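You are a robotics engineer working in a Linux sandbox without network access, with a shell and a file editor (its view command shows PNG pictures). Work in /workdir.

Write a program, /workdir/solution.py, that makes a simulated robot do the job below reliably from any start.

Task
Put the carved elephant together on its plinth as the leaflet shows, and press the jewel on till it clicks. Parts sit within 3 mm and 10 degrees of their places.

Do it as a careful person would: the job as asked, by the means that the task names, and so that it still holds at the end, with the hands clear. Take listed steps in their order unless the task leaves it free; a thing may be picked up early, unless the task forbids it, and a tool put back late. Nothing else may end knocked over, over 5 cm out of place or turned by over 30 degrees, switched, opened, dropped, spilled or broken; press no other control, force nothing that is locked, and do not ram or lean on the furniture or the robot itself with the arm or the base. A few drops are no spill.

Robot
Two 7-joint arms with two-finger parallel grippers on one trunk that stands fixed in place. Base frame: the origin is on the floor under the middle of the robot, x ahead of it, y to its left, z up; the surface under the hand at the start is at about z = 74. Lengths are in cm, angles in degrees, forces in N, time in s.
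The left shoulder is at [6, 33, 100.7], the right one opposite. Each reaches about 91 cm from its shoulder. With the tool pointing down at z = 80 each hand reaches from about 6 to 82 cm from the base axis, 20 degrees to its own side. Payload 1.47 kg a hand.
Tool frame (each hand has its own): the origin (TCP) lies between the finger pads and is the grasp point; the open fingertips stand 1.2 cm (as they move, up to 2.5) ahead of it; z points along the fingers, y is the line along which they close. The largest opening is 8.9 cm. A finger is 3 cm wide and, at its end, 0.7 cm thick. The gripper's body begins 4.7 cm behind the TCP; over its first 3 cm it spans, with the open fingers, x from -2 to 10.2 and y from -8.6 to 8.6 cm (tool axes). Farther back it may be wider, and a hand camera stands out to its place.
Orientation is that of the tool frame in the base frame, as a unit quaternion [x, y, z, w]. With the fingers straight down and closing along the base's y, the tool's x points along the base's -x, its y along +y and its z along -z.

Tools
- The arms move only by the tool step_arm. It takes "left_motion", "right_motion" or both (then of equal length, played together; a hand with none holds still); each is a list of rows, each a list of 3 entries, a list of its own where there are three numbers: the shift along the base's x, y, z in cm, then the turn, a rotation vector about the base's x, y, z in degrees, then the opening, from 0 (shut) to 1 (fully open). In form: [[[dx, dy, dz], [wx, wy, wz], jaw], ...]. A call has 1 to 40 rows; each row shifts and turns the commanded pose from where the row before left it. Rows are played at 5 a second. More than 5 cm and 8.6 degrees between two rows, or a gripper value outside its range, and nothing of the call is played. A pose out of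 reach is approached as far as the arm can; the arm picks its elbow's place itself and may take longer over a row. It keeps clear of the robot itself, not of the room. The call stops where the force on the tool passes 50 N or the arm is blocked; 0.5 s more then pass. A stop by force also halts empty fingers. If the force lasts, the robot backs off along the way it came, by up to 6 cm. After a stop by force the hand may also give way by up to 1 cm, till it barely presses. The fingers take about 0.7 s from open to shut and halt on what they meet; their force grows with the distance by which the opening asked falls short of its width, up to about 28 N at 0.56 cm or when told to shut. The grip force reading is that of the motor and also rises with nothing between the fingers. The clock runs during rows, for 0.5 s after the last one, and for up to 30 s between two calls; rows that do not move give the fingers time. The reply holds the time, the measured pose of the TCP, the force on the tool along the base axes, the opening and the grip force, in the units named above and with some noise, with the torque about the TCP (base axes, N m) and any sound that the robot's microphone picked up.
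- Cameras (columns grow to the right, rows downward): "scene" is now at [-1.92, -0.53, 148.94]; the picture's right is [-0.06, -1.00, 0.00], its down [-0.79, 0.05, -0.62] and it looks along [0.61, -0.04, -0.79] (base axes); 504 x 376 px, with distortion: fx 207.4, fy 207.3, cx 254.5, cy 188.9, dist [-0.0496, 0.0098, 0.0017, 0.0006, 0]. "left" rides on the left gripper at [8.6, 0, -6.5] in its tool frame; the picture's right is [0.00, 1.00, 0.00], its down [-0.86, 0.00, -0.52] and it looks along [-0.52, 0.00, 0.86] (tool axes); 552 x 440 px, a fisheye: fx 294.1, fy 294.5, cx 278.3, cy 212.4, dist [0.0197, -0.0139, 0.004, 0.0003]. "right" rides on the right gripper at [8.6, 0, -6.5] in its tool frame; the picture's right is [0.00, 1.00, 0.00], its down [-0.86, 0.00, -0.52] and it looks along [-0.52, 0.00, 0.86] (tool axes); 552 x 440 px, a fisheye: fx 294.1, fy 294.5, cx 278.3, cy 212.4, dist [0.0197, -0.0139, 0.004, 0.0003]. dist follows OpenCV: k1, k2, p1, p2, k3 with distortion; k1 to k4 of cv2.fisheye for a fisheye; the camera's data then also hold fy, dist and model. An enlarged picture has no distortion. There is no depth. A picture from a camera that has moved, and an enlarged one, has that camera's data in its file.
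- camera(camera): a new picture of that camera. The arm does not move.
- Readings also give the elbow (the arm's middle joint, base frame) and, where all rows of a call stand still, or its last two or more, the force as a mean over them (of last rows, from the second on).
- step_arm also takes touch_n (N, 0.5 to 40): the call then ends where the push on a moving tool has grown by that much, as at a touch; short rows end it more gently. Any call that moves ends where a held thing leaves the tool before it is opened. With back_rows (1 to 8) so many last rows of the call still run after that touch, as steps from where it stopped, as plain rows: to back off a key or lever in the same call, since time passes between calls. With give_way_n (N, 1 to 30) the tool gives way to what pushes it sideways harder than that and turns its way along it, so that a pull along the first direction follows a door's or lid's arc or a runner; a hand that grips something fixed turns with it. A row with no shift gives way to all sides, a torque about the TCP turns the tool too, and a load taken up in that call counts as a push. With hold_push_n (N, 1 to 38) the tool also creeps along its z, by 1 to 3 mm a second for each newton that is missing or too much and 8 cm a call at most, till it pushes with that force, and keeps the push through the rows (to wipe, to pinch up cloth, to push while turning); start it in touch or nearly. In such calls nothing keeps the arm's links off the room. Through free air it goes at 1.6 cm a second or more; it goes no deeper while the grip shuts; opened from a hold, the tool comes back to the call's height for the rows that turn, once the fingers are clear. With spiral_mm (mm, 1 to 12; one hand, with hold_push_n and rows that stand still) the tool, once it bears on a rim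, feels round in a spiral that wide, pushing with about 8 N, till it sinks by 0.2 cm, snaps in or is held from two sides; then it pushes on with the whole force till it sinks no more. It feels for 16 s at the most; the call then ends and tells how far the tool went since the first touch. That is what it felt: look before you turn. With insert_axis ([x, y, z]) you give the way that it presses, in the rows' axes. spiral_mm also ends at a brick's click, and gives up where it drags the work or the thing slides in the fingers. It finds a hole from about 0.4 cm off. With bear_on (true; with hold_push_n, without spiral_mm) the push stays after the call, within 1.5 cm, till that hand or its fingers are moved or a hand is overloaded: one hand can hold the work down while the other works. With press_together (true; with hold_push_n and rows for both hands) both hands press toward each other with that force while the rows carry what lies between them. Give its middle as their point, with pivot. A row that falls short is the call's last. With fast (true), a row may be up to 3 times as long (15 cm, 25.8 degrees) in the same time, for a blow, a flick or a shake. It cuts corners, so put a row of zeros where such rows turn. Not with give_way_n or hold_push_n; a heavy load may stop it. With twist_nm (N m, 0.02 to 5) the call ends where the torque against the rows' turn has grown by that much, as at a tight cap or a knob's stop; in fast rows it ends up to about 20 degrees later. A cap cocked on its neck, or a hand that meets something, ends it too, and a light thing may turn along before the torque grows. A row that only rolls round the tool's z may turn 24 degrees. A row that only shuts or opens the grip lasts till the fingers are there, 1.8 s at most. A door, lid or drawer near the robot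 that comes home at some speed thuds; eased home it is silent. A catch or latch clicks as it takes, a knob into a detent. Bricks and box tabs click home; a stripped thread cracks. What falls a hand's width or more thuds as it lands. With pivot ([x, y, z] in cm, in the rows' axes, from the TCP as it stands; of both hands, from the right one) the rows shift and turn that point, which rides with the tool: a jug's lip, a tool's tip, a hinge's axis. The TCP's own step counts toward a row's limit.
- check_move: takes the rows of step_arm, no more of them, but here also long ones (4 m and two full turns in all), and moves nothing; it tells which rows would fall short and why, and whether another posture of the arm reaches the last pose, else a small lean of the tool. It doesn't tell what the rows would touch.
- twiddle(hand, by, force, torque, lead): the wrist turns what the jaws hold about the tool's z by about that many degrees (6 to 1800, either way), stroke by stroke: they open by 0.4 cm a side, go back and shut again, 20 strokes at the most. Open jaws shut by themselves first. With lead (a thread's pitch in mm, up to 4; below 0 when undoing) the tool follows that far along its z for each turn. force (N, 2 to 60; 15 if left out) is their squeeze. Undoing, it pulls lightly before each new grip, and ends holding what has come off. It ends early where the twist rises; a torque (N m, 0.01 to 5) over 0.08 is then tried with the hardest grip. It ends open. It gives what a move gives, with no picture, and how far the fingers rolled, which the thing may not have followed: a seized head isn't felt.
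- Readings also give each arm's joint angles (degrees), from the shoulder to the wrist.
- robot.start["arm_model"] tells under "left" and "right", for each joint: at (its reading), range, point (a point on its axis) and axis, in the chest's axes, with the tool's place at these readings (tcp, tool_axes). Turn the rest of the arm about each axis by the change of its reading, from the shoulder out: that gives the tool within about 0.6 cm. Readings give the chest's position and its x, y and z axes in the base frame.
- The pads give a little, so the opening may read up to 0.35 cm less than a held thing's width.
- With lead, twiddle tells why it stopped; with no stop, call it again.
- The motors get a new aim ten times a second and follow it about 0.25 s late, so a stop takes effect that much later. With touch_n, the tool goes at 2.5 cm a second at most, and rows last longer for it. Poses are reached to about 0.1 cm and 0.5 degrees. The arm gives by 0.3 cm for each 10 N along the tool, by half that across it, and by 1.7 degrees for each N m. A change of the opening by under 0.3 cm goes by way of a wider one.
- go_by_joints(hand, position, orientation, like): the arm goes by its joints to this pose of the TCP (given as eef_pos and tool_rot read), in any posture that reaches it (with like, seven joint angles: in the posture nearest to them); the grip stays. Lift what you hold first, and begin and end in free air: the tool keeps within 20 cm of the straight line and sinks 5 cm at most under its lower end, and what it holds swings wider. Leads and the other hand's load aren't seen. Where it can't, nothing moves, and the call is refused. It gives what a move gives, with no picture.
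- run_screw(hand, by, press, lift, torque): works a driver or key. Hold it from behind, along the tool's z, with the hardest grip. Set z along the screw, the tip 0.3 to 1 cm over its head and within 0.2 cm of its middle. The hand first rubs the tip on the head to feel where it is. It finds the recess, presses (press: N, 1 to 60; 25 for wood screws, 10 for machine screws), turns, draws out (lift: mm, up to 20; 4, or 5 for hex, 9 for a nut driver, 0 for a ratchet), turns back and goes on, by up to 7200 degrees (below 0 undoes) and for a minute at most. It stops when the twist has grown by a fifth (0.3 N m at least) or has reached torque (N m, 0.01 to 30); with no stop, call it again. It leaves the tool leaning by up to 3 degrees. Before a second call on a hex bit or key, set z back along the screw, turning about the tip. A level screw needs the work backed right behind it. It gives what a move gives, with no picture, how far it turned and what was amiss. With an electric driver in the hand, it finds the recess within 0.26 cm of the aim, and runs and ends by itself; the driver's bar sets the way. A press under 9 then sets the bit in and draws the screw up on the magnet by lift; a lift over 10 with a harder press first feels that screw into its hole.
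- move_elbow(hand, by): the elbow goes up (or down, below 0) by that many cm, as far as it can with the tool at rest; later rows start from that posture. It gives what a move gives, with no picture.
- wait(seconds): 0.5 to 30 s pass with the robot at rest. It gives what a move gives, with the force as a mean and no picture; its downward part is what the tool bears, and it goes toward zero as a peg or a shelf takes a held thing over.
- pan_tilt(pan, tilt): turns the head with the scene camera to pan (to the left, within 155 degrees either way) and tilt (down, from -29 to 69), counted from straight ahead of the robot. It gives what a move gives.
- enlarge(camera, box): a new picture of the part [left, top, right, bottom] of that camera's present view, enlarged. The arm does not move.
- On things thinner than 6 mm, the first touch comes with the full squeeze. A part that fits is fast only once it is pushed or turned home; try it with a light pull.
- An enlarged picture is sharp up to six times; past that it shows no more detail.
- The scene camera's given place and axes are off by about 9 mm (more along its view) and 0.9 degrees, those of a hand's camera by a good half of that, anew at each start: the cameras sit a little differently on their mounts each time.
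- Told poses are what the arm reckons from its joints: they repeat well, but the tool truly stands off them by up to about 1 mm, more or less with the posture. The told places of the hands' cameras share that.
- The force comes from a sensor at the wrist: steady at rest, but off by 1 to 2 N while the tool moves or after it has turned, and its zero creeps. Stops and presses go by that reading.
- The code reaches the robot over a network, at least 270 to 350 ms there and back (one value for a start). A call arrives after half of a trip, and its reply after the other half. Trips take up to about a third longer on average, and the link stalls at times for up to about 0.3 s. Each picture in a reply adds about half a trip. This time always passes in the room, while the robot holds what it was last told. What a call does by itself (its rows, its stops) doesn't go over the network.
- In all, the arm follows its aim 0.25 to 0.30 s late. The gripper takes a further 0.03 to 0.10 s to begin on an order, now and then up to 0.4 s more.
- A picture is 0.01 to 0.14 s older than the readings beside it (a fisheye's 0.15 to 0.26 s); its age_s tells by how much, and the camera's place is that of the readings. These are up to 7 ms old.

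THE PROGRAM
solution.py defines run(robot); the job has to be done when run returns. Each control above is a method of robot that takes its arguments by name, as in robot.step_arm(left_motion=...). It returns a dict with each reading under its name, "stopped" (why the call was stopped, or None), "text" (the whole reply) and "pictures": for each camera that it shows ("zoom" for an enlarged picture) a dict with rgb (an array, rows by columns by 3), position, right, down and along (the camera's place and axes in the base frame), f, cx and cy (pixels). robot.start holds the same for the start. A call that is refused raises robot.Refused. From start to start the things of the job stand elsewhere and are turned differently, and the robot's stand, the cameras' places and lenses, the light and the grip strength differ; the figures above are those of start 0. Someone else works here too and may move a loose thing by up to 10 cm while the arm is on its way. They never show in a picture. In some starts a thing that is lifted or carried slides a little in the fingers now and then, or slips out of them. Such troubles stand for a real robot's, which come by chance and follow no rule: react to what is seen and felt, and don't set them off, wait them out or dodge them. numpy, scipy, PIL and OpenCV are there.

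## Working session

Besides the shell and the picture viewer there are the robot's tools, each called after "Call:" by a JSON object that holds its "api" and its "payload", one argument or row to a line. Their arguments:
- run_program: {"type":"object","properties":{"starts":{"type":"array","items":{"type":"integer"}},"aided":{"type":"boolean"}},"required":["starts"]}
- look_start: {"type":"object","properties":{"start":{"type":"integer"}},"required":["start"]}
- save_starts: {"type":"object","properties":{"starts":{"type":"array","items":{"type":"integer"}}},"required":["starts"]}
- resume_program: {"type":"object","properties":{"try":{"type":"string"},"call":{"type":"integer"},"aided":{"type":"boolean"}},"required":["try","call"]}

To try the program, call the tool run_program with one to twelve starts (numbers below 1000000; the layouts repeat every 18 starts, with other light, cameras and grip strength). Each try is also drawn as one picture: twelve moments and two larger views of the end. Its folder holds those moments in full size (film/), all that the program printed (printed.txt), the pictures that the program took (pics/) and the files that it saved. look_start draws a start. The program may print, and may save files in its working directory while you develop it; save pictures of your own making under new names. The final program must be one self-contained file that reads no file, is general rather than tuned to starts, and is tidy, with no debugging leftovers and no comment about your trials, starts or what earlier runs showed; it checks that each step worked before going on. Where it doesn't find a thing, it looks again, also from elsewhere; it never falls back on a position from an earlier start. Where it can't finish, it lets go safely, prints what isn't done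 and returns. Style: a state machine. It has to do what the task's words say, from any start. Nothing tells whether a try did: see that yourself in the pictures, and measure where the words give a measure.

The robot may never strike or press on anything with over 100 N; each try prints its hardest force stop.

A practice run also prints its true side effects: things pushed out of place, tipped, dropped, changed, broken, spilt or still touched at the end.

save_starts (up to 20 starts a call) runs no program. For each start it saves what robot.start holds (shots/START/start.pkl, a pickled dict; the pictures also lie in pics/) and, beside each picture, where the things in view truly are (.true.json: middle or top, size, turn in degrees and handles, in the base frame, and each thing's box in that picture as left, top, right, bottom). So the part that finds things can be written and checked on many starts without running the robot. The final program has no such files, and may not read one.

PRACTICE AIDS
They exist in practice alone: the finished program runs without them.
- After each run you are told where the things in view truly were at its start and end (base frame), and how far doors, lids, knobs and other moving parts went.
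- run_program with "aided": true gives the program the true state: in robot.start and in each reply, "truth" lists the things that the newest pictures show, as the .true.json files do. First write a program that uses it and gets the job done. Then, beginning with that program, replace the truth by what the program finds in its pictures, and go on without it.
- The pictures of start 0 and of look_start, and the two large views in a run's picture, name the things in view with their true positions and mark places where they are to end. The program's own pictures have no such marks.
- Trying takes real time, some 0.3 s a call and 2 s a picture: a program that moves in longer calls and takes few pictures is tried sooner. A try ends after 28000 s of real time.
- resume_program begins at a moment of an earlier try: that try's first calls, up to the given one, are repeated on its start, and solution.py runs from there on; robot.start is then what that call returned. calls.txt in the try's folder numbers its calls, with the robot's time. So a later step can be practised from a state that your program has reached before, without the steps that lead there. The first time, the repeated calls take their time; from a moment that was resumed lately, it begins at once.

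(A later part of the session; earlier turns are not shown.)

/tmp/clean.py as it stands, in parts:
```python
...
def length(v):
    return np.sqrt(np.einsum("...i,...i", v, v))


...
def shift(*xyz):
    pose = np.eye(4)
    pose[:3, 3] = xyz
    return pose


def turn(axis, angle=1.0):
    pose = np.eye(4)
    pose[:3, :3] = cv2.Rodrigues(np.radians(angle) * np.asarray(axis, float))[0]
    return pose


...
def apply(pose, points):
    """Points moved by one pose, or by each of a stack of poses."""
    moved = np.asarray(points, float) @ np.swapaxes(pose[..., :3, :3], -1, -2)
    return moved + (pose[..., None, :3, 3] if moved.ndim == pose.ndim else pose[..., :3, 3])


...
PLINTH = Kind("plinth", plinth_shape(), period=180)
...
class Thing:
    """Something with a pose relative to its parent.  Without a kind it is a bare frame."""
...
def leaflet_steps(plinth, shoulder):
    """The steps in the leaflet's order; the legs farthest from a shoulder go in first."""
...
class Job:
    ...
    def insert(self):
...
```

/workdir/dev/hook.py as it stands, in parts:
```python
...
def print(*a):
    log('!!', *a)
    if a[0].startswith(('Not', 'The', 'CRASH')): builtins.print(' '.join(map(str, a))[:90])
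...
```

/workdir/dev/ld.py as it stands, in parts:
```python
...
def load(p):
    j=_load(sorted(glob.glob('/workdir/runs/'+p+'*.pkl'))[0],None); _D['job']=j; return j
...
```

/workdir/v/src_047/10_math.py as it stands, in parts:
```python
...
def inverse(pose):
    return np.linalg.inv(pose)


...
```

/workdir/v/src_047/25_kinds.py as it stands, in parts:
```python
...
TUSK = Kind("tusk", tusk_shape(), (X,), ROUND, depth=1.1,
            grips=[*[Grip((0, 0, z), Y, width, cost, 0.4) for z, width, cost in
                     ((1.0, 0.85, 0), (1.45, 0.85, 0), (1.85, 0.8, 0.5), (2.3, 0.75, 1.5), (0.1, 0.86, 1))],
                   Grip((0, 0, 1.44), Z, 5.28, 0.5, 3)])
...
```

Call:
{"api": "run_program", "payload": {
  "starts": [277,278,279,280,281,282,283,284,285,286]
}}

```text
start 277: the program ran to its end; ended at 1490 s after 819 calls; force stops 0; side effects: none; picture: runs/047_start277/film.png
truly, at the start (base frame, cm): oval plinth middle [43.5, -11.7, 74.9], turned 101.0 degrees; elephant leg middle [31.2, 7.4, 77.2], turned -26.0 degrees; elephant leg middle [52.4, 19.1, 77.2], turned 149.0 degrees; elephant leg middle [66.7, 23.2, 77.2], turned 165.0 degrees; elephant leg middle [61.2, -22.7, 77.2], turned 160.0 degrees; elephant body middle [44.6, 8.1, 77.9], turned 77.0 degrees; elephant head middle [57.4, -31.9, 77.0], turned -101.0 degrees; elephant ear middle [46.7, -31.5, 78.1], turned 83.0 degrees; elephant ear middle [45.9, -38.0, 78.1], turned 83.0 degrees; elephant tail middle [72.3, -37.4, 74.5], turned 49.0 degrees; wooden tusk middle [58.2, -48.0, 75.7], turned -60.0 degrees; wooden tusk middle [62.6, -45.5, 75.7], turned -61.0 degrees; saddle middle [31.4, 0.5, 76.2], turned 74.0 degrees; lotus cup middle [57.5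, -2.5, 75.5], turned 71.0 degrees; flame jewel middle [31.2, -17.3, 75.7], turned 112.0 degrees; ear holder middle [45.8, -38.0, 76.6], turned -97.0 degrees
truly, at the end (base frame, cm): oval plinth middle [43.5, -11.7, 74.9], turned 101.0 degrees; elephant leg middle [45.6, -14.4, 78.0], turned -16.0 degrees; elephant leg middle [42.7, -15.0, 78.0], turned 99.0 degrees; elephant leg middle [41.4, -9.1, 78.0], turned -19.0 degrees; elephant leg middle [44.4, -8.5, 78.0], turned 66.0 degrees; elephant body middle [43.1, -9.9, 84.3], turned 102.0 degrees; elephant head middle [41.5, -2.0, 85.6], turned 101.0 degrees; elephant ear middle [44.3, -3.8, 85.8], turned -80.0 degrees; elephant ear middle [39.5, -4.7, 85.8], turned 101.0 degrees; elephant tail middle [44.6, -17.0, 84.2], turned 102.0 degrees; wooden tusk middle [38.6, -0.7, 83.6], turned -141.0 degrees; wooden tusk middle [43.7, 0.3, 83.6], turned -18.0 degrees; saddle middle [43.5, -11.8, 85.1], turned 102.0 degrees; lotus cup middle [43.5, -11.8, 88.8], turned 12.0 degrees; flame jewel middle [43.5, -11.8, 91.1], turned 123.0 degrees; ear holder middle [45.8, -37.9, 76.6], turned -97.0 degrees
The elephant is together and the jewel has clicked.

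start 278: the program ran to its end; ended at 1510 s after 826 calls; force stops 0; side effects: none; picture: runs/047_start278/film.png
truly, at the start (base frame, cm): oval plinth middle [51.1, 0.3, 74.9], turned -71.0 degrees; elephant leg middle [40.7, 18.1, 77.2], turned 21.0 degrees; elephant leg middle [31.0, -2.2, 77.2], turned -161.0 degrees; elephant leg middle [67.8, 29.1, 77.2], turned -9.0 degrees; elephant leg middle [39.9, -6.9, 77.2], turned -28.0 degrees; elephant body middle [36.2, 30.8, 77.9], turned 160.0 degrees; elephant head middle [62.0, -21.5, 77.0], turned -92.0 degrees; elephant ear middle [40.4, -16.2, 78.1], turned 86.0 degrees; elephant ear middle [39.9, -22.8, 78.1], turned 86.0 degrees; elephant tail middle [30.4, -37.2, 74.5], turned -66.0 degrees; wooden tusk middle [50.2, -40.3, 75.7], turned -101.0 degrees; wooden tusk middle [55.1, -41.2, 75.7], turned -101.0 degrees; saddle middle [36.7, 4.8, 76.2], turned -124.0 degrees; lotus cup middle [62.8, 0.4, 75.5], turned -166.0 degrees; flame jewel middle [53.9, -13.4, 75.7], turned -25.0 degrees; ear holder middle [39.9, -22.8, 76.6], turned -94.0 degrees
truly, at the end (base frame, cm): oval plinth middle [51.1, 0.3, 74.9], turned -71.0 degrees; elephant leg middle [51.6, 3.6, 78.0], turned 85.0 degrees; elephant leg middle [53.5, -2.0, 78.0], turned -97.0 degrees; elephant leg middle [48.7, 2.7, 78.0], turned 25.0 degrees; elephant leg middle [50.7, -3.0, 78.0], turned 51.0 degrees; elephant body middle [50.5, 2.1, 84.3], turned 110.0 degrees; elephant head middle [47.7, 9.7, 85.6], turned 109.0 degrees; elephant ear middle [50.8, 8.3, 85.8], turned -72.0 degrees; elephant ear middle [46.2, 6.7, 85.8], turned 109.0 degrees; elephant tail middle [52.9, -4.7, 84.2], turned 110.0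 degrees; wooden tusk middle [44.7, 10.5, 83.6], turned -131.0 degrees; wooden tusk middle [49.6, 12.3, 83.6], turned -10.0 degrees; saddle middle [51.1, 0.3, 85.1], turned -70.0 degrees; lotus cup middle [51.1, 0.3, 88.8], turned -161.0 degrees; flame jewel middle [51.1, 0.3, 91.1], turned 39.0 degrees; ear holder middle [39.9, -22.8, 76.6], turned -94.0 degrees
cup: its square hole is not in line with the peg; turning it on by a petal
The elephant is together and the jewel has clicked.

start 279: the program ran to its end; ended at 1833 s after 1003 calls; force stops 0; side effects: none; picture: runs/047_start279/film.png
truly, at the start (base frame, cm): oval plinth middle [49.9, -8.8, 74.9], turned -99.0 degrees; elephant leg middle [51.3, 12.3, 77.2], turned -169.0 degrees; elephant leg middle [53.7, 26.6, 77.2], turned 14.0 degrees; elephant leg middle [73.2, 11.3, 77.2], turned -171.0 degrees; elephant leg middle [60.5, -9.1, 77.2], turned 107.0 degrees; elephant body middle [35.7, 15.1, 77.9], turned 119.0 degrees; elephant head middle [52.6, -30.1, 77.0], turned -85.0 degrees; elephant ear middle [40.5, -31.9, 78.1], turned 74.0 degrees; elephant ear middle [38.7, -38.3, 78.1], turned 74.0 degrees; elephant tail middle [34.0, -43.9, 75.2], turned -44.0 degrees; wooden tusk middle [54.6, -51.5, 75.7], turned -77.0 degrees; wooden tusk middle [59.5, -50.4, 75.7], turned -77.0 degrees; saddle middle [35.6, -20.8, 76.2], turned 12.0 degrees; lotus cup middle [34.3, -6.5, 75.5], turned 59.0 degrees; flame jewel middle [40.9, -1.1, 75.7], turned -179.0 degrees; leg holder middle [59.0, 13.0, 75.0], turned -90.0 degrees
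truly, at the end (base frame, cm): oval plinth middle [49.9, -8.8, 74.9], turned -99.0 degrees; elephant leg middle [51.0, -12.0, 78.0], turned -178.0 degrees; elephant leg middle [48.0, -11.6, 78.0], turned -161.0 degrees; elephant leg middle [48.9, -5.6, 78.0], turned -91.0 degrees; elephant leg middle [51.8, -6.1, 78.0], turned 172.0 degrees; elephant body middle [50.2, -7.0, 84.3], turned 81.0 degrees; elephant head middle [51.4, 1.0, 85.6], turned 81.0 degrees; elephant ear middle [53.4, -1.7, 85.8], turned -99.0 degrees; elephant ear middle [48.6, -0.9, 85.8], turned 82.0 degrees; elephant tail middle [49.1, -14.1, 84.2], turned 81.0 degrees; wooden tusk middle [49.2, 3.2, 83.7], turned 5.0 degrees; wooden tusk middle [54.2, 2.4, 83.6], turned 142.0 degrees; saddle middle [49.9, -8.9, 85.1], turned 81.0 degrees; lotus cup middle [49.9, -8.8, 88.8], turned 81.0 degrees; flame jewel middle [49.9, -8.8, 91.1], turned 21.0 degrees; ear holder middle [38.6, -38.4, 76.6], turned -106.0 degrees
The elephant is together and the jewel has clicked.

start 280: the program ran to its end; ended at 1952 s after 1076 calls; force stops 0; side effects: none; picture: runs/047_start280/film.png
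truly, at the start (base frame, cm): oval plinth middle [68.1, -1.1, 74.9], turned 96.0 degrees; elephant leg middle [83.8, 24.6, 77.2], turned 174.0 degrees; elephant leg middle [43.4, -1.0, 77.2], turned 162.0 degrees; elephant leg middle [72.9, 25.3, 75.2], turned -89.0 degrees; elephant leg middle [72.4, 17.3, 77.2], turned 70.0 degrees; elephant body middle [53.6, 31.4, 77.9], turned 69.0 degrees; elephant head middle [70.0, -18.2, 77.0], turned -64.0 degrees; elephant ear middle [55.6, -18.6, 78.1], turned 104.0 degrees; elephant ear middle [57.1, -25.0, 78.1], turned 104.0 degrees; elephant tail middle [63.9, -32.3, 75.1], turned -12.0 degrees; wooden tusk middle [79.7, -36.8, 75.7], turned -67.0 degrees; wooden tusk middle [84.3, -34.8, 75.7], turned -67.0 degrees; saddle middle [46.4, 13.8, 76.2], turned 68.0 degrees; lotus cup middle [54.5, 4.2, 75.5], turned -125.0 degrees; flame jewel middle [45.1, -29.5, 75.7], turned 133.0 degrees; ear holder middle [57.1, -25.0, 76.6], turned -76.0 degrees
truly, at the end (base frame, cm): oval plinth middle [68.1, -1.2, 74.9], turned 96.0 degrees; elephant leg middle [66.3, 1.7, 78.0], turned 178.0 degrees; elephant leg middle [69.9, -4.0, 78.0], turned 33.0 degrees; elephant leg middle [69.3, 2.0, 78.0], turned -8.0 degrees; elephant leg middle [66.9, -4.4, 78.0], turned 106.0 degrees; elephant body middle [67.9, 0.7, 84.3], turned 95.0 degrees; elephant head middle [67.1, 8.8, 85.6], turned 97.0 degrees; elephant ear middle [65.0, 6.1, 85.8], turned 98.0 degrees; elephant ear middle [69.8, 6.7, 85.8], turned -83.0 degrees; elephant tail middle [68.6, -6.5, 84.2], turned 95.0 degrees; wooden tusk middle [64.3, 10.2, 83.6], turned 38.0 degrees; wooden tusk middle [69.4, 10.9, 83.6], turned -22.0 degrees; saddle middle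 [68.1, -1.2, 85.1], turned 95.0 degrees; lotus cup middle [68.1, -1.2, 88.8], turned -85.0 degrees; flame jewel middle [68.1, -1.2, 91.1], turned -117.0 degrees; ear holder middle [57.1, -25.1, 76.6], turned -76.0 degrees
left tusk: the tusk slipped out of the fingers
tail: the tail slipped out of the fingers
tail: the tail slipped out of the fingers
tail: the fingers did not get hold of the tail
cup: its square hole is not in line with the peg; turning it on by a petal
The elephant is together and the jewel has clicked.

start 281: the program ran to its end; ended at 1758 s after 883 calls; force stops 0; side effects: none; picture: runs/047_start281/film.png
truly, at the start (base frame, cm): oval plinth middle [61.2, -16.7, 74.9], turned -173.0 degrees; elephant leg middle [55.4, 25.2, 77.2], turned 171.0 degrees; elephant leg middle [64.2, 27.4, 77.2], turned -164.0 degrees; elephant leg middle [48.4, -6.3, 77.2], turned 108.0 degrees; elephant leg middle [63.6, -2.2, 77.2], turned 16.0 degrees; elephant body middle [41.7, 18.3, 77.9], turned 145.0 degrees; elephant head middle [65.7, -35.0, 77.0], turned -82.0 degrees; elephant ear middle [54.0, -37.3, 78.1], turned 90.0 degrees; elephant ear middle [54.0, -43.9, 78.1], turned 90.0 degrees; elephant tail middle [59.9, -29.6, 74.5], turned 92.0 degrees; wooden tusk middle [72.0, -48.1, 75.7], turned -73.0 degrees; wooden tusk middle [76.8, -46.6, 75.7], turned -73.0 degrees; saddle middle [53.6, 6.1, 76.2], turned 9.0 degrees; lotus cup middle [38.1, -24.6, 75.5], turned -148.0 degrees; flame jewel middle [38.8, 6.1, 75.7], turned 106.0 degrees; leg holder middle [64.0, 13.0, 75.0], turned -90.0 degrees
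truly, at the end (base frame, cm): oval plinth middle [61.2, -16.7, 74.9], turned -173.0 degrees; elephant leg middle [64.0, -14.8, 78.0], turned -152.0 degrees; elephant leg middle [58.1, -15.6, 78.0], turned -127.0 degrees; elephant leg middle [64.4, -17.8, 78.0], turned -4.0 degrees; elephant leg middle [58.4, -18.5, 78.0], turned 38.0 degrees; elephant body middle [59.4, -16.9, 84.3], turned -174.0 degrees; elephant head middle [51.3, -17.8, 85.6], turned -173.0 degrees; elephant ear middle [53.3, -15.0, 85.8], turned 7.0 degrees; elephant ear middle [53.9, -19.9, 85.8], turned -172.0 degrees; elephant tail middle [66.5, -16.1, 84.2], turned -174.0 degrees; wooden tusk middle [49.8, -20.6, 83.6], turned -44.0 degrees; wooden tusk middle [49.2, -15.4, 83.6], turned 68.0 degrees; saddle middle [61.3, -16.7, 85.1], turned 6.0 degrees; lotus cup middle [61.2, -16.7, 88.8], turned 6.0 degrees; flame jewel middle [61.2, -16.7, 91.1], turned 171.0 degrees
saddle: the part is not where it was
cup: its square hole is not in line with the peg; turning it on by a petal
cup: its square hole is not in line with the peg; turning it on by a petal
The elephant is together and the jewel has clicked.

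start 282: the program ran to its end; ended at 1445 s after 813 calls; force stops 0; side effects: none; picture: runs/047_start282/film.png
truly, at the start (base frame, cm): oval plinth middle [51.1, -2.2, 74.9], turned -86.0 degrees; elephant leg middle [52.8, 22.0, 77.2], turned 33.0 degrees; elephant leg middle [62.3, 6.8, 77.2], turned 5.0 degrees; elephant leg middle [62.2, -5.0, 77.2], turned -92.0 degrees; elephant leg middle [37.0, 0.7, 77.2], turned 18.0 degrees; elephant body middle [59.2, 38.0, 77.9], turned -177.0 degrees; elephant head middle [58.7, -23.1, 77.0], turned -77.0 degrees; elephant ear middle [44.7, -21.2, 78.1], turned 66.0 degrees; elephant ear middle [42.0, -27.2, 78.1], turned 66.0 degrees; elephant tail middle [54.4, -18.2, 74.5], turned -33.0 degrees; wooden tusk middle [69.3, -34.8, 75.7], turned -115.0 degrees; wooden tusk middle [73.8, -36.9, 75.7], turned -115.0 degrees; saddle middle [33.7, 7.9, 76.2], turned 125.0 degrees; lotus cup middle [43.2, 24.7, 75.5], turned 37.0 degrees; flame jewel middle [65.2, -23.2, 75.7], turned 128.0 degrees; ear holder middle [42.0, -27.2, 76.6], turned -114.0 degrees
truly, at the end (base frame, cm): oval plinth middle [51.1, -2.2, 74.9], turned -86.0 degrees; elephant leg middle [49.8, -5.3, 78.0], turned 52.0 degrees; elephant leg middle [49.4, 0.7, 78.0], turned -111.0 degrees; elephant leg middle [52.4, 0.9, 78.0], turned -104.0 degrees; elephant leg middle [52.8, -5.1, 78.0], turned 157.0 degrees; elephant body middle [51.0, -0.4, 84.3], turned 94.0 degrees; elephant head middle [50.4, 7.7, 85.6], turned 94.0 degrees; elephant ear middle [53.0, 5.5, 85.8], turned -86.0 degrees; elephant ear middle [48.1, 5.2, 85.8], turned 94.0 degrees; elephant tail middle [51.5, -7.5, 84.2], turned 94.0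 degrees; wooden tusk middle [47.6, 9.3, 83.6], turned -146.0 degrees; wooden tusk middle [52.8, 9.7, 83.6], turned -26.0 degrees; saddle middle [51.1, -2.3, 85.1], turned 94.0 degrees; lotus cup middle [51.1, -2.2, 88.8], turned 95.0 degrees; flame jewel middle [51.1, -2.2, 91.1], turned -120.0 degrees; ear holder middle [42.0, -27.2, 76.6], turned -114.0 degrees
The elephant is together and the jewel has clicked.

start 283: the program ran to its end; ended at 1608 s after 879 calls; force stops 0; side effects: none; picture: runs/047_start283/film.png
truly, at the start (base frame, cm): oval plinth middle [51.3, -4.9, 74.9], turned -2.0 degrees; elephant leg middle [79.7, 27.9, 77.2], turned 1.0 degrees; elephant leg middle [64.3, -3.3, 77.2], turned 22.0 degrees; elephant leg middle [58.2, 5.7, 77.2], turned 35.0 degrees; elephant leg middle [38.9, 8.1, 77.2], turned -124.0 degrees; elephant body middle [46.0, 27.2, 77.9], turned -14.0 degrees; elephant head middle [62.5, -18.6, 77.0], turned -97.0 degrees; elephant ear middle [38.8, -16.9, 78.1], turned 104.0 degrees; elephant ear middle [40.4, -23.3, 78.1], turned 104.0 degrees; elephant tail middle [58.4, -11.7, 74.5], turned -109.0 degrees; wooden tusk middle [65.1, -39.0, 75.7], turned -52.0 degrees; wooden tusk middle [69.0, -35.9, 75.7], turned -52.0 degrees; saddle middle [36.1, -2.5, 76.2], turned 169.0 degrees; lotus cup middle [52.2, 17.6, 75.5], turned -99.0 degrees; flame jewel middle [48.7, 11.8, 75.7], turned -168.0 degrees; ear holder middle [40.3, -23.3, 76.6], turned -76.0 degrees
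truly, at the end (base frame, cm): oval plinth middle [51.3, -4.9, 74.9], turned -2.0 degrees; elephant leg middle [48.3, -3.3, 78.0], turned 89.0 degrees; elephant leg middle [48.2, -6.3, 78.0], turned 125.0 degrees; elephant leg middle [54.3, -3.5, 78.0], turned 78.0 degrees; elephant leg middle [54.2, -6.5, 78.0], turned 114.0 degrees; elephant body middle [49.4, -4.8, 84.3], turned 178.0 degrees; elephant head middle [41.3, -4.6, 85.6], turned 178.0 degrees; elephant ear middle [43.6, -7.2, 85.8], turned 178.0 degrees; elephant ear middle [43.8, -2.3, 85.8], turned -2.0 degrees; elephant tail middle [56.6, -5.1, 84.2], turned 178.0 degrees; wooden tusk middle [39.4, -7.2, 83.6], turned 120.0 degrees; wooden tusk middle [39.6, -2.0, 83.6], turned 58.0 degrees; saddle middle [51.4, -4.9, 85.1], turned -1.0 degrees; lotus cup middle [51.3, -4.9, 88.8], turned 178.0 degrees; flame jewel middle [51.3, -4.9, 91.1], turned -155.0 degrees; ear holder middle [40.3, -23.4, 76.6], turned -76.0 degrees
cup: the fingers did not get hold of the cup
cup: its square hole is not in line with the peg; turning it on by a petal
cup: its square hole is not in line with the peg; turning it on by a petal
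The elephant is together and the jewel has clicked.

start 284: the program ran to its end; ended at 1985 s after 1048 calls; force stops 0; side effects: none; picture: runs/047_start284/film.png
truly, at the start (base frame, cm): oval plinth middle [63.4, -6.7, 74.9], turned -91.0 degrees; elephant leg middle [70.1, 6.3, 77.2], turned 93.0 degrees; elephant leg middle [39.7, 5.9, 77.2], turned -80.0 degrees; elephant leg middle [64.4, 8.1, 77.2], turned -172.0 degrees; elephant leg middle [75.6, 29.5, 77.2], turned 28.0 degrees; elephant body middle [51.2, 32.7, 77.9], turned -153.0 degrees; elephant head middle [66.2, -26.5, 77.0], turned -116.0 degrees; elephant ear middle [51.5, -21.7, 78.1], turned 105.0 degrees; elephant ear middle [53.2, -28.1, 78.1], turned 105.0 degrees; elephant tail middle [66.2, -47.9, 74.5], turned -135.0 degrees; wooden tusk middle [74.2, -38.5, 75.7], turned -89.0 degrees; wooden tusk middle [79.2, -38.4, 75.7], turned -89.0 degrees; saddle middle [52.8, 20.6, 76.2], turned -142.0 degrees; lotus cup middle [48.2, 7.1, 75.5], turned 121.0 degrees; flame jewel middle [42.6, -19.2, 75.7], turned -137.0 degrees; ear holder middle [53.2, -28.1, 76.6], turned -75.0 degrees
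truly, at the end (base frame, cm): oval plinth middle [63.4, -6.7, 74.9], turned -91.0 degrees; elephant leg middle [65.0, -3.7, 78.0], turned 46.0 degrees; elephant leg middle [64.8, -9.7, 78.0], turned -22.0 degrees; elephant leg middle [61.8, -9.7, 78.0], turned -143.0 degrees; elephant leg middle [61.9, -3.6, 78.0], turned 41.0 degrees; elephant body middle [63.4, -4.8, 84.3], turned 88.0 degrees; elephant head middle [63.7, 3.3, 85.6], turned 88.0 degrees; elephant ear middle [61.2, 1.0, 85.8], turned 90.0 degrees; elephant ear middle [66.1, 0.8, 85.8], turned -92.0 degrees; elephant tail middle [63.2, -12.0, 84.2], turned 88.0 degrees; wooden tusk middle [61.2, 5.2, 83.6], turned -154.0 degrees; wooden tusk middle [66.3, 5.0, 83.6], turned -34.0 degrees; saddle middle [63.4, -6.7, 85.1], turned 88.0 degrees; lotus cup middle [63.3, -6.7, 88.8], turned 178.0 degrees; flame jewel middle [63.3, -6.7, 91.1], turned -136.0 degrees; ear holder middle [53.2, -28.1, 76.6], turned -75.0 degrees
body: the part is not where it was
body: the part has shifted in the fingers
saddle: the saddle slipped out of the fingers
right ear: the part has shifted in the fingers
tail: the fingers slid off the part
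cup: its square hole is not in line with the peg; turning it on by a petal
The elephant is together and the jewel has clicked.

start 285: the program ran to its end; ended at 1603 s after 850 calls; force stops 0; side effects: none; picture: runs/047_start285/film.png
truly, at the start (base frame, cm): oval plinth middle [70.4, -10.8, 74.9], turned -36.0 degrees; elephant leg middle [55.0, 10.4, 77.2], turned 114.0 degrees; elephant leg middle [49.8, 20.2, 77.2], turned -65.0 degrees; elephant leg middle [54.5, -11.8, 77.2], turned -33.0 degrees; elephant leg middle [64.7, 1.8, 77.2], turned 77.0 degrees; elephant body middle [62.1, 15.7, 78.0], turned -89.0 degrees; elephant head middle [77.3, -27.1, 77.0], turned -92.0 degrees; elephant ear middle [61.0, -32.5, 78.1], turned 103.0 degrees; elephant ear middle [62.5, -38.9, 78.1], turned 103.0 degrees; elephant tail middle [53.1, -27.9, 74.5], turned -143.0 degrees; wooden tusk middle [83.7, -38.2, 75.7], turned -75.0 degrees; wooden tusk middle [88.5, -36.9, 75.7], turned -75.0 degrees; saddle middle [49.2, -0.9, 76.2], turned -129.0 degrees; lotus cup middle [49.2, 12.7, 75.5], turned -18.0 degrees; flame jewel middle [54.6, -21.1, 75.7], turned -76.0 degrees; ear holder middle [62.4, -38.9, 76.6], turned -77.0 degrees
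truly, at the end (base frame, cm): oval plinth middle [70.4, -10.9, 74.9], turned -36.0 degrees; elephant leg middle [68.8, -7.9, 78.0], turned -147.0 degrees; elephant leg middle [73.7, -11.5, 78.0], turned 64.0 degrees; elephant leg middle [71.9, -13.9, 78.0], turned 21.0 degrees; elephant leg middle [67.1, -10.4, 78.0], turned 177.0 degrees; elephant body middle [68.9, -9.9, 84.3], turned 144.0 degrees; elephant head middle [62.3, -5.1, 85.6], turned 143.0 degrees; elephant ear middle [62.7, -8.5, 85.8], turned 143.0 degrees; elephant ear middle [65.6, -4.5, 85.8], turned -37.0 degrees; elephant tail middle [74.6, -14.1, 84.2], turned 144.0 degrees; wooden tusk middle [59.3, -6.1, 83.6], turned 84.0 degrees; wooden tusk middle [62.3, -2.0, 83.7], turned 24.0 degrees; saddle middle [70.4, -11.0, 85.1], turned 144.0 degrees; lotus cup middle [70.4, -11.0, 88.8], turned 54.0 degrees; flame jewel middle [70.4, -11.0, 91.1], turned -67.0 degrees
cup: its square hole is not in line with the peg; turning it on by a petal
The elephant is together and the jewel has clicked.

start 286: the program ran to its end; ended at 1538 s after 850 calls; force stops 0; side effects: none; picture: runs/047_start286/film.png
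truly, at the start (base frame, cm): oval plinth middle [53.6, 1.1, 74.9], turned -130.0 degrees; elephant leg middle [61.7, 14.2, 77.2], turned -98.0 degrees; elephant leg middle [87.5, 26.1, 77.2], turned -102.0 degrees; elephant leg middle [41.5, 21.9, 77.2], turned 150.0 degrees; elephant leg middle [61.4, 30.5, 77.2], turned -50.0 degrees; elephant body middle [53.8, 31.7, 77.9], turned 95.0 degrees; elephant head middle [67.8, -24.5, 77.0], turned -72.0 degrees; elephant ear middle [58.8, -24.4, 78.1], turned 90.0 degrees; elephant ear middle [58.8, -31.0, 78.1], turned 90.0 degrees; elephant tail middle [43.9, -40.6, 74.5], turned -42.0 degrees; wooden tusk middle [74.6, -36.3, 75.7], turned -80.0 degrees; wooden tusk middle [79.5, -35.5, 75.7], turned -80.0 degrees; saddle middle [54.9, 17.7, 76.2], turned -156.0 degrees; lotus cup middle [47.4, -13.4, 75.5], turned 23.0 degrees; flame jewel middle [53.1, -13.7, 75.7], turned -1.0 degrees; ear holder middle [58.7, -31.0, 76.6], turned -90.0 degrees
truly, at the end (base frame, cm): oval plinth middle [53.6, 1.1, 74.9], turned -130.0 degrees; elephant leg middle [54.4, 4.3, 78.0], turned 41.0 degrees; elephant leg middle [50.5, -0.3, 78.0], turned -113.0 degrees; elephant leg middle [56.7, 2.4, 78.0], turned 94.0 degrees; elephant leg middle [52.8, -2.2, 78.0], turned 164.0 degrees; elephant body middle [52.4, -0.3, 84.3], turned -130.0 degrees; elephant head middle [47.2, -6.5, 85.6], turned -130.0 degrees; elephant ear middle [46.8, -3.1, 85.8], turned 49.0 degrees; elephant ear middle [50.6, -6.3, 85.8], turned -130.0 degrees; elephant tail middle [57.0, 5.2, 84.2], turned -130.0 degrees; wooden tusk middle [47.9, -9.5, 83.6], turned -11.0 degrees; wooden tusk middle [44.0, -6.2, 83.6], turned 110.0 degrees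; saddle middle [53.6, 1.2, 85.1], turned -130.0 degrees; lotus cup middle [53.7, 1.1, 88.8], turned 50.0 degrees; flame jewel middle [53.7, 1.1, 91.1], turned 168.0 degrees; ear holder middle [58.7, -31.1, 76.6], turned -90.0 degrees
tail: the fingers did not get hold of the tail
The elephant is together and the jewel has clicked.
```

```bash
cd /workdir; export OMP_NUM_THREADS=1 OPENBLAS_NUM_THREADS=1; cp solution.py /tmp/clean.py; cat > /tmp/m.py <<'E'
import sys; sys.path.insert(0,'/tmp')
from clean import *
# plinth x y yaw | legs x4, body, head, ears x2, tail, tusks x2, saddle, cup, jewel (true end positions)
D={277:"43.5 -11.7 101|45.6 -14.4 42.7 -15.0 41.4 -9.1 44.4 -8.5 43.1 -9.9 41.5 -2.0 44.3 -3.8 39.5 -4.7 44.6 -17.0 38.6 -0.7 43.7 0.3 43.5 -11.8 43.5 -11.8 43.5 -11.8",
278:"51.1 0.3 109|51.6 3.6 53.5 -2.0 48.7 2.7 50.7 -3.0 50.5 2.1 47.7 9.7 50.8 8.3 46.2 6.7 52.9 -4.7 44.7 10.5 49.6 12.3 51.1 0.3 51.1 0.3 51.1 0.3",
279:"49.9 -8.8 81|51.0 -12.0 48.0 -11.6 48.9 -5.6 51.8 -6.1 50.2 -7.0 51.4 1.0 53.4 -1.7 48.6 -0.9 49.1 -14.1 49.2 3.2 54.2 2.4 49.9 -8.9 49.9 -8.8 49.9 -8.8",
280:"68.1 -1.2 96|66.3 1.7 69.9 -4.0 69.3 2.0 66.9 -4.4 67.9 0.7 67.1 8.8 65.0 6.1 69.8 6.7 68.6 -6.5 64.3 10.2 69.4 10.9 68.1 -1.2 68.1 -1.2 68.1 -1.2",
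281:"61.2 -16.7 -173|64.0 -14.8 58.1 -15.6 64.4 -17.8 58.4 -18.5 59.4 -16.9 51.3 -17.8 53.3 -15.0 53.9 -19.9 66.5 -16.1 49.8 -20.6 49.2 -15.4 61.3 -16.7 61.2 -16.7 61.2 -16.7",
282:"51.1 -2.2 94|49.8 -5.3 49.4 0.7 52.4 0.9 52.8 -5.1 51.0 -0.4 50.4 7.7 53.0 5.5 48.1 5.2 51.5 -7.5 47.6 9.3 52.8 9.7 51.1 -2.3 51.1 -2.2 51.1 -2.2",
283:"51.3 -4.9 178|48.3 -3.3 48.2 -6.3 54.3 -3.5 54.2 -6.5 49.4 -4.8 41.3 -4.6 43.6 -7.2 43.8 -2.3 56.6 -5.1 39.4 -7.2 39.6 -2.0 51.4 -4.9 51.3 -4.9 51.3 -4.9",
284:"63.4 -6.7 89|65.0 -3.7 64.8 -9.7 61.8 -9.7 61.9 -3.6 63.4 -4.8 63.7 3.3 61.2 1.0 66.1 0.8 63.2 -12.0 61.2 5.2 66.3 5.0 63.4 -6.7 63.3 -6.7 63.3 -6.7",
285:"70.4 -10.9 144|68.8 -7.9 73.7 -11.5 71.9 -13.9 67.1 -10.4 68.9 -9.9 62.3 -5.1 62.7 -8.5 65.6 -4.5 74.6 -14.1 59.3 -6.1 62.3 -2.0 70.4 -11.0 70.4 -11.0 70.4 -11.0",
286:"53.6 1.1 -130|54.4 4.3 50.5 -0.3 56.7 2.4 52.8 -2.2 52.4 -0.3 47.2 -6.5 46.8 -3.1 50.6 -6.3 57.0 5.2 47.9 -9.5 44.0 -6.2 53.6 1.2 53.7 1.1 53.7 1.1"}
z=[78]*4+[84.3,85.6,85.8,85.8,84.2,83.6,83.6,85.1,88.8,91.1]
for k,v in D.items():
    a,b=v.split('|'); x,y,w=map(float,a.split()); P=np.column_stack([np.array(b.split(),float).reshape(-1,2),z])
    S=leaflet_steps(Thing(PLINTH,shift(x,y,74)@turn(Z,w)),np.zeros(3))[1:]
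    e=[length(P-apply(s.seat,(s.kind.shape.points.min(0)+s.kind.shape.points.max(0))/2)).min() for s in S]
    print(k,'worst %.1f mm'%(10*max(e)),S[int(np.argmax(e))].name)
E
python3 /tmp/m.py; cmp solution.py runs/047_start286/solution.py && echo same; python3 - <<'E'
import glob,cv2,numpy as np,os,json
ims=[]
C={277:(43,-9),278:(50,3),279:(50,-6),280:(68,2),281:(58,-17),282:(51,1),283:(48,-5),284:(63,-4),285:(68,-9),286:(52,-1)}
for k,c in C.items():
    best=None
    for f in sorted(glob.glob('runs/047_start%d/pics/*_zoom.png'%k),key=lambda f:int(os.path.basename(f).split('_')[0]))[-6:]:
        p=json.load(open(f[:-3]+'json')); d=np.array([*c,83])-p['position']; s=d@p['along']/np.linalg.norm(d)
        if not best or s>best[0]: best=(s,f,p,d)
    s,f,p,d=best; im=cv2.imread(f); u=p['cx']+p['f']*(d@p['right'])/(d@p['along']); v=p['cy']+p['f']*(d@p['down'])/(d@p['along']); r=int(p['f']*13/np.linalg.norm(d))
    ims.append(cv2.resize(cv2.getRectSubPix(im,(2*r,2*r),(float(u),float(v))),(280,280)))
cv2.imwrite('v/a.png',np.vstack([np.hstack(ims[:5]),np.hstack(ims[5:])]))
E
```

```text
277 worst 4.0 mm left tusk
278 worst 4.1 mm left tusk
279 worst 3.3 mm left tusk
280 worst 3.4 mm right tusk
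281 worst 4.3 mm right tusk
282 worst 3.9 mm left tusk
283 worst 4.0 mm left tusk
284 worst 3.9 mm right tusk
285 worst 3.6 mm left tusk
286 worst 3.7 mm right tusk
same
```

View /workdir/v/a.png

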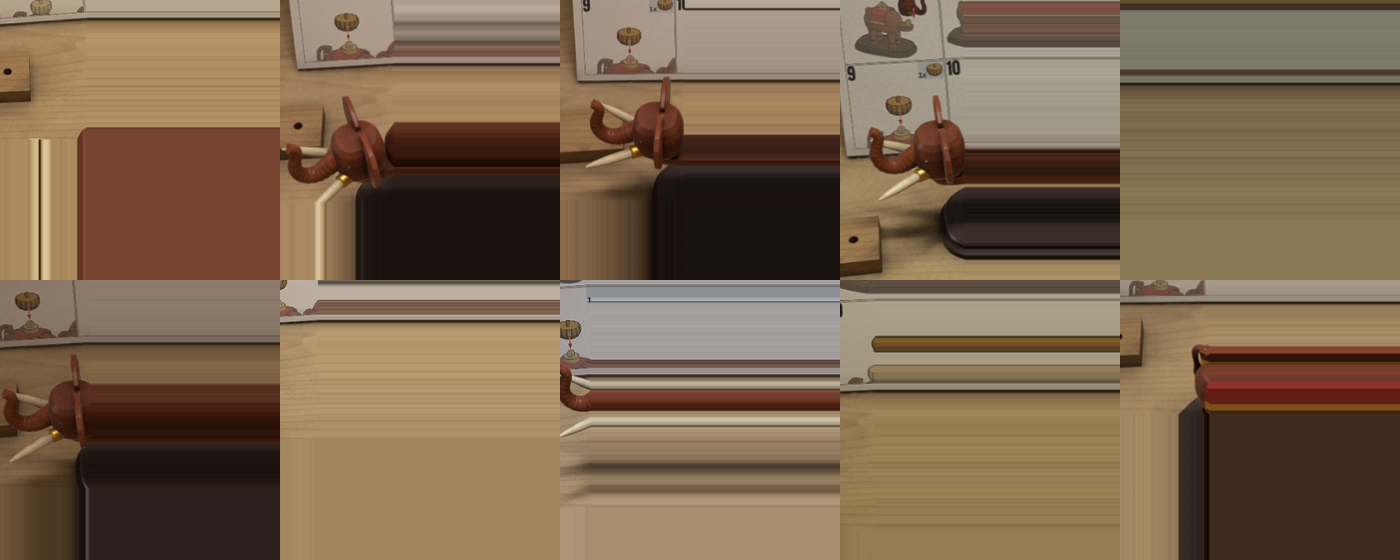

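```bash
cd /workdir; export OMP_NUM_THREADS=1 OPENBLAS_NUM_THREADS=1; cat >> /tmp/m.py <<'E'
from collections import defaultdict
O=defaultdict(list)
for k,v in D.items():
    a,b=v.split('|'); x,y,w=map(float,a.split()); P=np.column_stack([np.array(b.split(),float).reshape(-1,2),z])
    for s in leaflet_steps(Thing(PLINTH,shift(x,y,74)@turn(Z,w)),np.zeros(3))[1:]:
        L=apply(inverse(s.seat),P)-(s.kind.shape.points.min(0)+s.kind.shape.points.max(0))/2
        O[s.name].append(L[length(L).argmin()])
for n,o in O.items(): print(n,'mean (seat frame)',np.mean(o,0).round(2),'sd',np.std(o,0).round(2),'worst',length(np.array(o)).max().round(2))
print(TUSK.shape.centre, TUSK.shape.points.min(0),TUSK.shape.points.max(0))
E
python3 /tmp/m.py | tail -15; sed -n 38,44p dev/hook.py | cut -c1-240; python3 -c "
import json
print([t for t in json.load(open('shots/0/pics/000_scene.true.json'))['things'] if t['name']=='wooden tusk'][0])"; grep -h -A1 -E "(VERIFY|INSPECT) (left|right) tusk" runs/03[45]_*/log.txt | grep "fit tusk" | sed 's/.*moved.*doubt/doubt/' | head -20
```

```text
leg 1 mean (seat frame) [ 0.   -0.   -0.05] sd [0.03 0.04 0.  ] worst 0.1
leg 2 mean (seat frame) [ 0.01 -0.   -0.05] sd [0.03 0.04 0.  ] worst 0.08
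leg 3 mean (seat frame) [-0.01 -0.01 -0.05] sd [0.05 0.04 0.  ] worst 0.13
leg 4 mean (seat frame) [ 0.02  0.02 -0.05] sd [0.05 0.03 0.  ] worst 0.1
body mean (seat frame) [-0.05  0.   -0.05] sd [0.04 0.03 0.  ] worst 0.13
saddle mean (seat frame) [-0.06  0.   -0.05] sd [0.04 0.03 0.  ] worst 0.11
head mean (seat frame) [-0.09  0.01  0.02] sd [0.04 0.09 0.  ] worst 0.19
left tusk mean (seat frame) [0.32 0.12 0.  ] sd [0.01 0.11 0.04] worst 0.41
right tusk mean (seat frame) [ 0.32 -0.09 -0.01] sd [0.01 0.1  0.06] worst 0.43
left ear mean (seat frame) [-0.08 -0.04 -0.21] sd [0.03 0.11 0.  ] worst 0.31
right ear mean (seat frame) [ 0.09 -0.07 -0.21] sd [0.05 0.12 0.  ] worst 0.31
tail mean (seat frame) [0.06 0.01 0.03] sd [0.03 0.07 0.  ] worst 0.17
cup mean (seat frame) [-0.02  0.03  0.  ] sd [0.04 0.04 0.  ] worst 0.1
jewel mean (seat frame) [-0.02  0.03  0.1 ] sd [0.04 0.04 0.  ] worst 0.14
[0.   0.   1.54] [-0.43 -0.43 -1.1 ] [0.43 0.43 4.18]
def _true(t):
    c = [x for x in _D['truth'] or [] if x['name'].endswith(t.kind.name)]
    if not c: return ''
    x = min(c, key=lambda x: length(t.centre - x['centre'])); return 'true-est %s yaw %s/%.0f tilt %s' % (x['centre'] - t.centre, x.get('yaw'), heading(t.pose), x.get('tilt'))
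_fit = Study.fit
def _fit2(s, reach):
    before = s.subject.pose; r = _fit(s, reach); job = _D['job']
{'name': 'wooden tusk', 'centre': [75.4, -42.6, 75.7], 'size': [0.9, 0.9, 5.3], 'yaw': -115.0, 'tilt': 89, 'foot_top_z': [75.3, 76.2]}
doubt 0.072 sup [0.86 0.79] ref [0.9  0.85] err [0.02 0.01 1.  ] true-est [ 0.04 -0.07  0.08] yaw -140.0/-139 tilt 82
doubt 0.077 sup [0.87 0.69] ref [0.87 0.66] err [ 0.01 -0.02  0.58] true-est [ 0.04 -0.06  0.03] yaw -15.0/144 tilt 82
doubt 0.104 sup [0.86 0.8 ] ref [0.92 0.96] err [0.1  0.01 3.96] true-est [-0.01 -0.   -0.08] yaw -19.0/151 tilt 88
doubt 0.113 sup [0.8  0.66] ref [0.87 0.35] err [ 0.15 -0.04  0.26] true-est [ 0.04  0.12 -0.09] yaw -38.0/-36 tilt 82
doubt 0.090 sup [0.96 0.81] ref [0.88 0.94] err [0.11 0.05 5.02] true-est [ 0.02  0.09 -0.19] yaw -61.0/-53 tilt 89
doubt 0.074 sup [0.9 0.3] ref [0.91 0.93] err [ 0.07 -0.04  0.68] true-est [-0.11  0.   -0.11] yaw 55.0/-149 tilt 82
doubt 0.102 sup [0.87 0.82] ref [0.87 0.96] err [0.08 0.05 5.08] true-est [ 0.   -0.02 -0.23] yaw 59.0/-132 tilt 88
doubt 0.101 sup [0.76 0.4 ] ref [0.93 0.85] err [0.07 0.04 0.47] true-est [ 0.05 -0.01 -0.11] yaw -146.0/-145 tilt 83
doubt 0.102 sup [0.83 0.7 ] ref [0.86 0.41] err [ 0.12 -0.1   2.5 ] true-est [ 0.06  0.07 -0.01] yaw 167.0/121 tilt 82
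doubt 0.080 sup [0.73 0.81] ref [0.87 0.97] err [0.15 0.01 2.39] true-est [-0.03  0.09 -0.1 ] yaw 160.0/120 tilt 87
doubt 0.060 sup [0.89 0.44] ref [0.89 0.77] err [ 0.07 -0.06  0.95] true-est [ 0.04  0.19 -0.03] yaw 75.0/84 tilt 82
doubt 0.070 sup [0.72 0.8 ] ref [0.86 0.97] err [0.13 0.06 1.39] true-est [ 0.04  0.13 -0.15] yaw 80.0/84 tilt 88
doubt 0.096 sup [0.83 0.71] ref [0.93 0.74] err [0.05 0.06 0.92] true-est [-0.01  0.07 -0.05] yaw 11.0/-152 tilt 82
doubt 0.091 sup [0.9  0.81] ref [0.9  0.94] err [0.11 0.02 3.73] true-est [ 0.07  0.05 -0.08] yaw 24.0/-151 tilt 88
doubt 0.080 sup [0.93 0.6 ] ref [0.86 0.96] err [ 0.05 -0.02  0.4 ] true-est [0.08 0.03 0.06] yaw 2.0/2 tilt 81
doubt 0.069 sup [0.84 0.81] ref [0.86 0.98] err [0.06 0.04 4.81] true-est [ 0.01 -0.02 -0.01] yaw -9.0/-8 tilt 88
doubt 0.083 sup [0.68 0.43] ref [0.94 0.92] err [ 0.06 -0.02  3.07] true-est [0.06 0.04 0.1 ] yaw -95.0/-83 tilt 82
doubt 0.081 sup [0.59 0.66] ref [0.89 0.63] err [ 0.09 -0.04  1.71] true-est [ 0.11  0.02 -0.04] yaw 154.0/116 tilt 81
doubt 0.104 sup [0.87 0.6 ] ref [0.87 0.51] err [ 0.07 -0.    0.43] true-est [-0.06 -0.08 -0.13] yaw -142.0/-173 tilt 83
doubt 0.082 sup [0.85 0.83] ref [0.89 0.95] err [0.09 0.04 4.37] true-est [-0.14  0.02 -0.09] yaw -145.0/-159 tilt 89
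```

View /workdir/runs/047_start280/film.png

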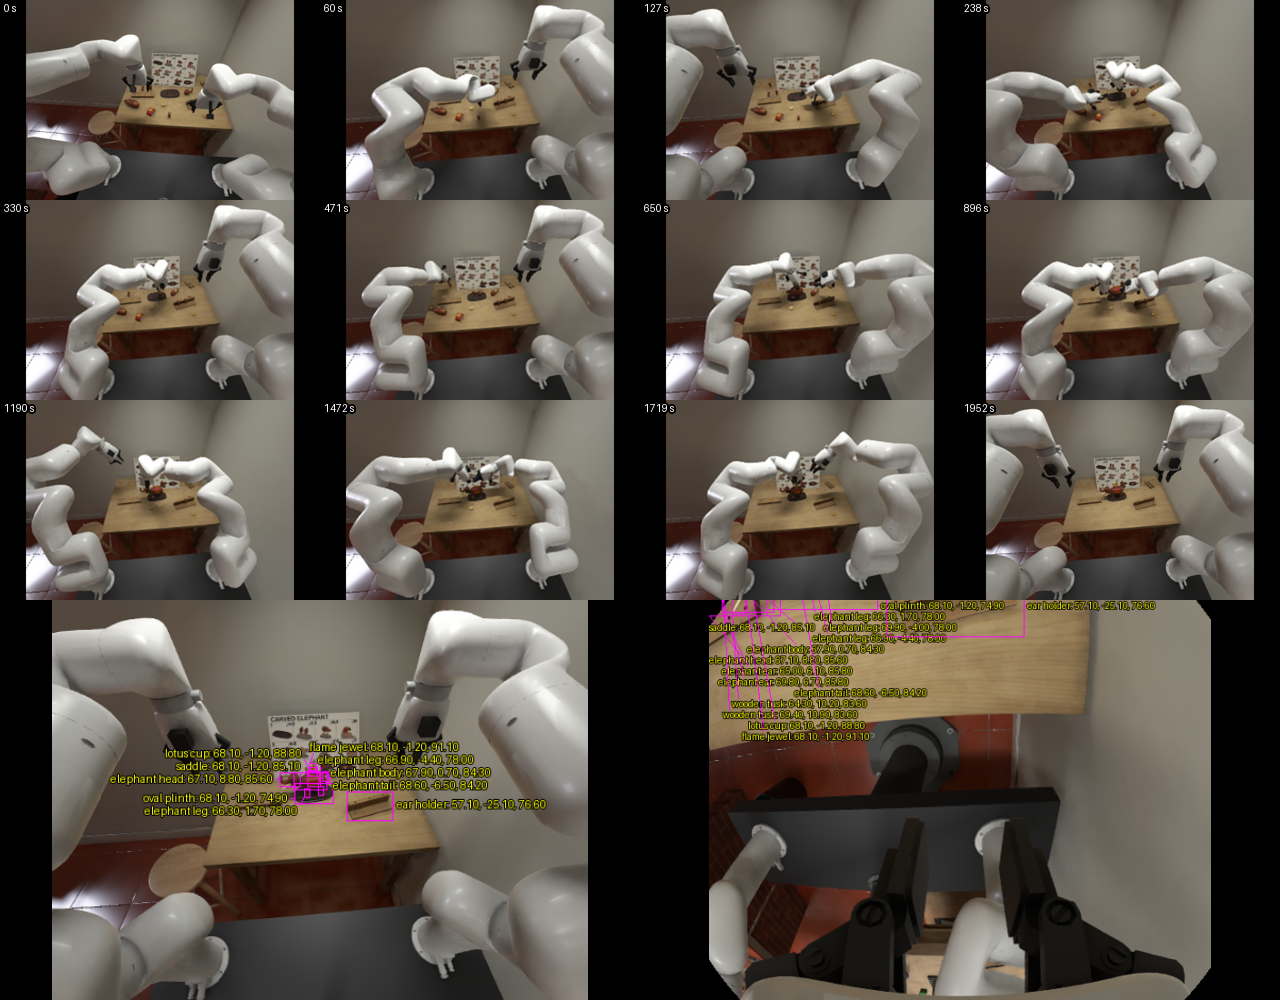

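```bash
cd /workdir && cat src/*.py | cmp - solution.py && echo same && python3 -m py_compile solution.py && echo compiles && wc -l solution.py && grep -nE "open\(|np\.load|pickle|imwrite|\.save\(|truth" solution.py | head
```

```text
same
compiles
2725 solution.py
```

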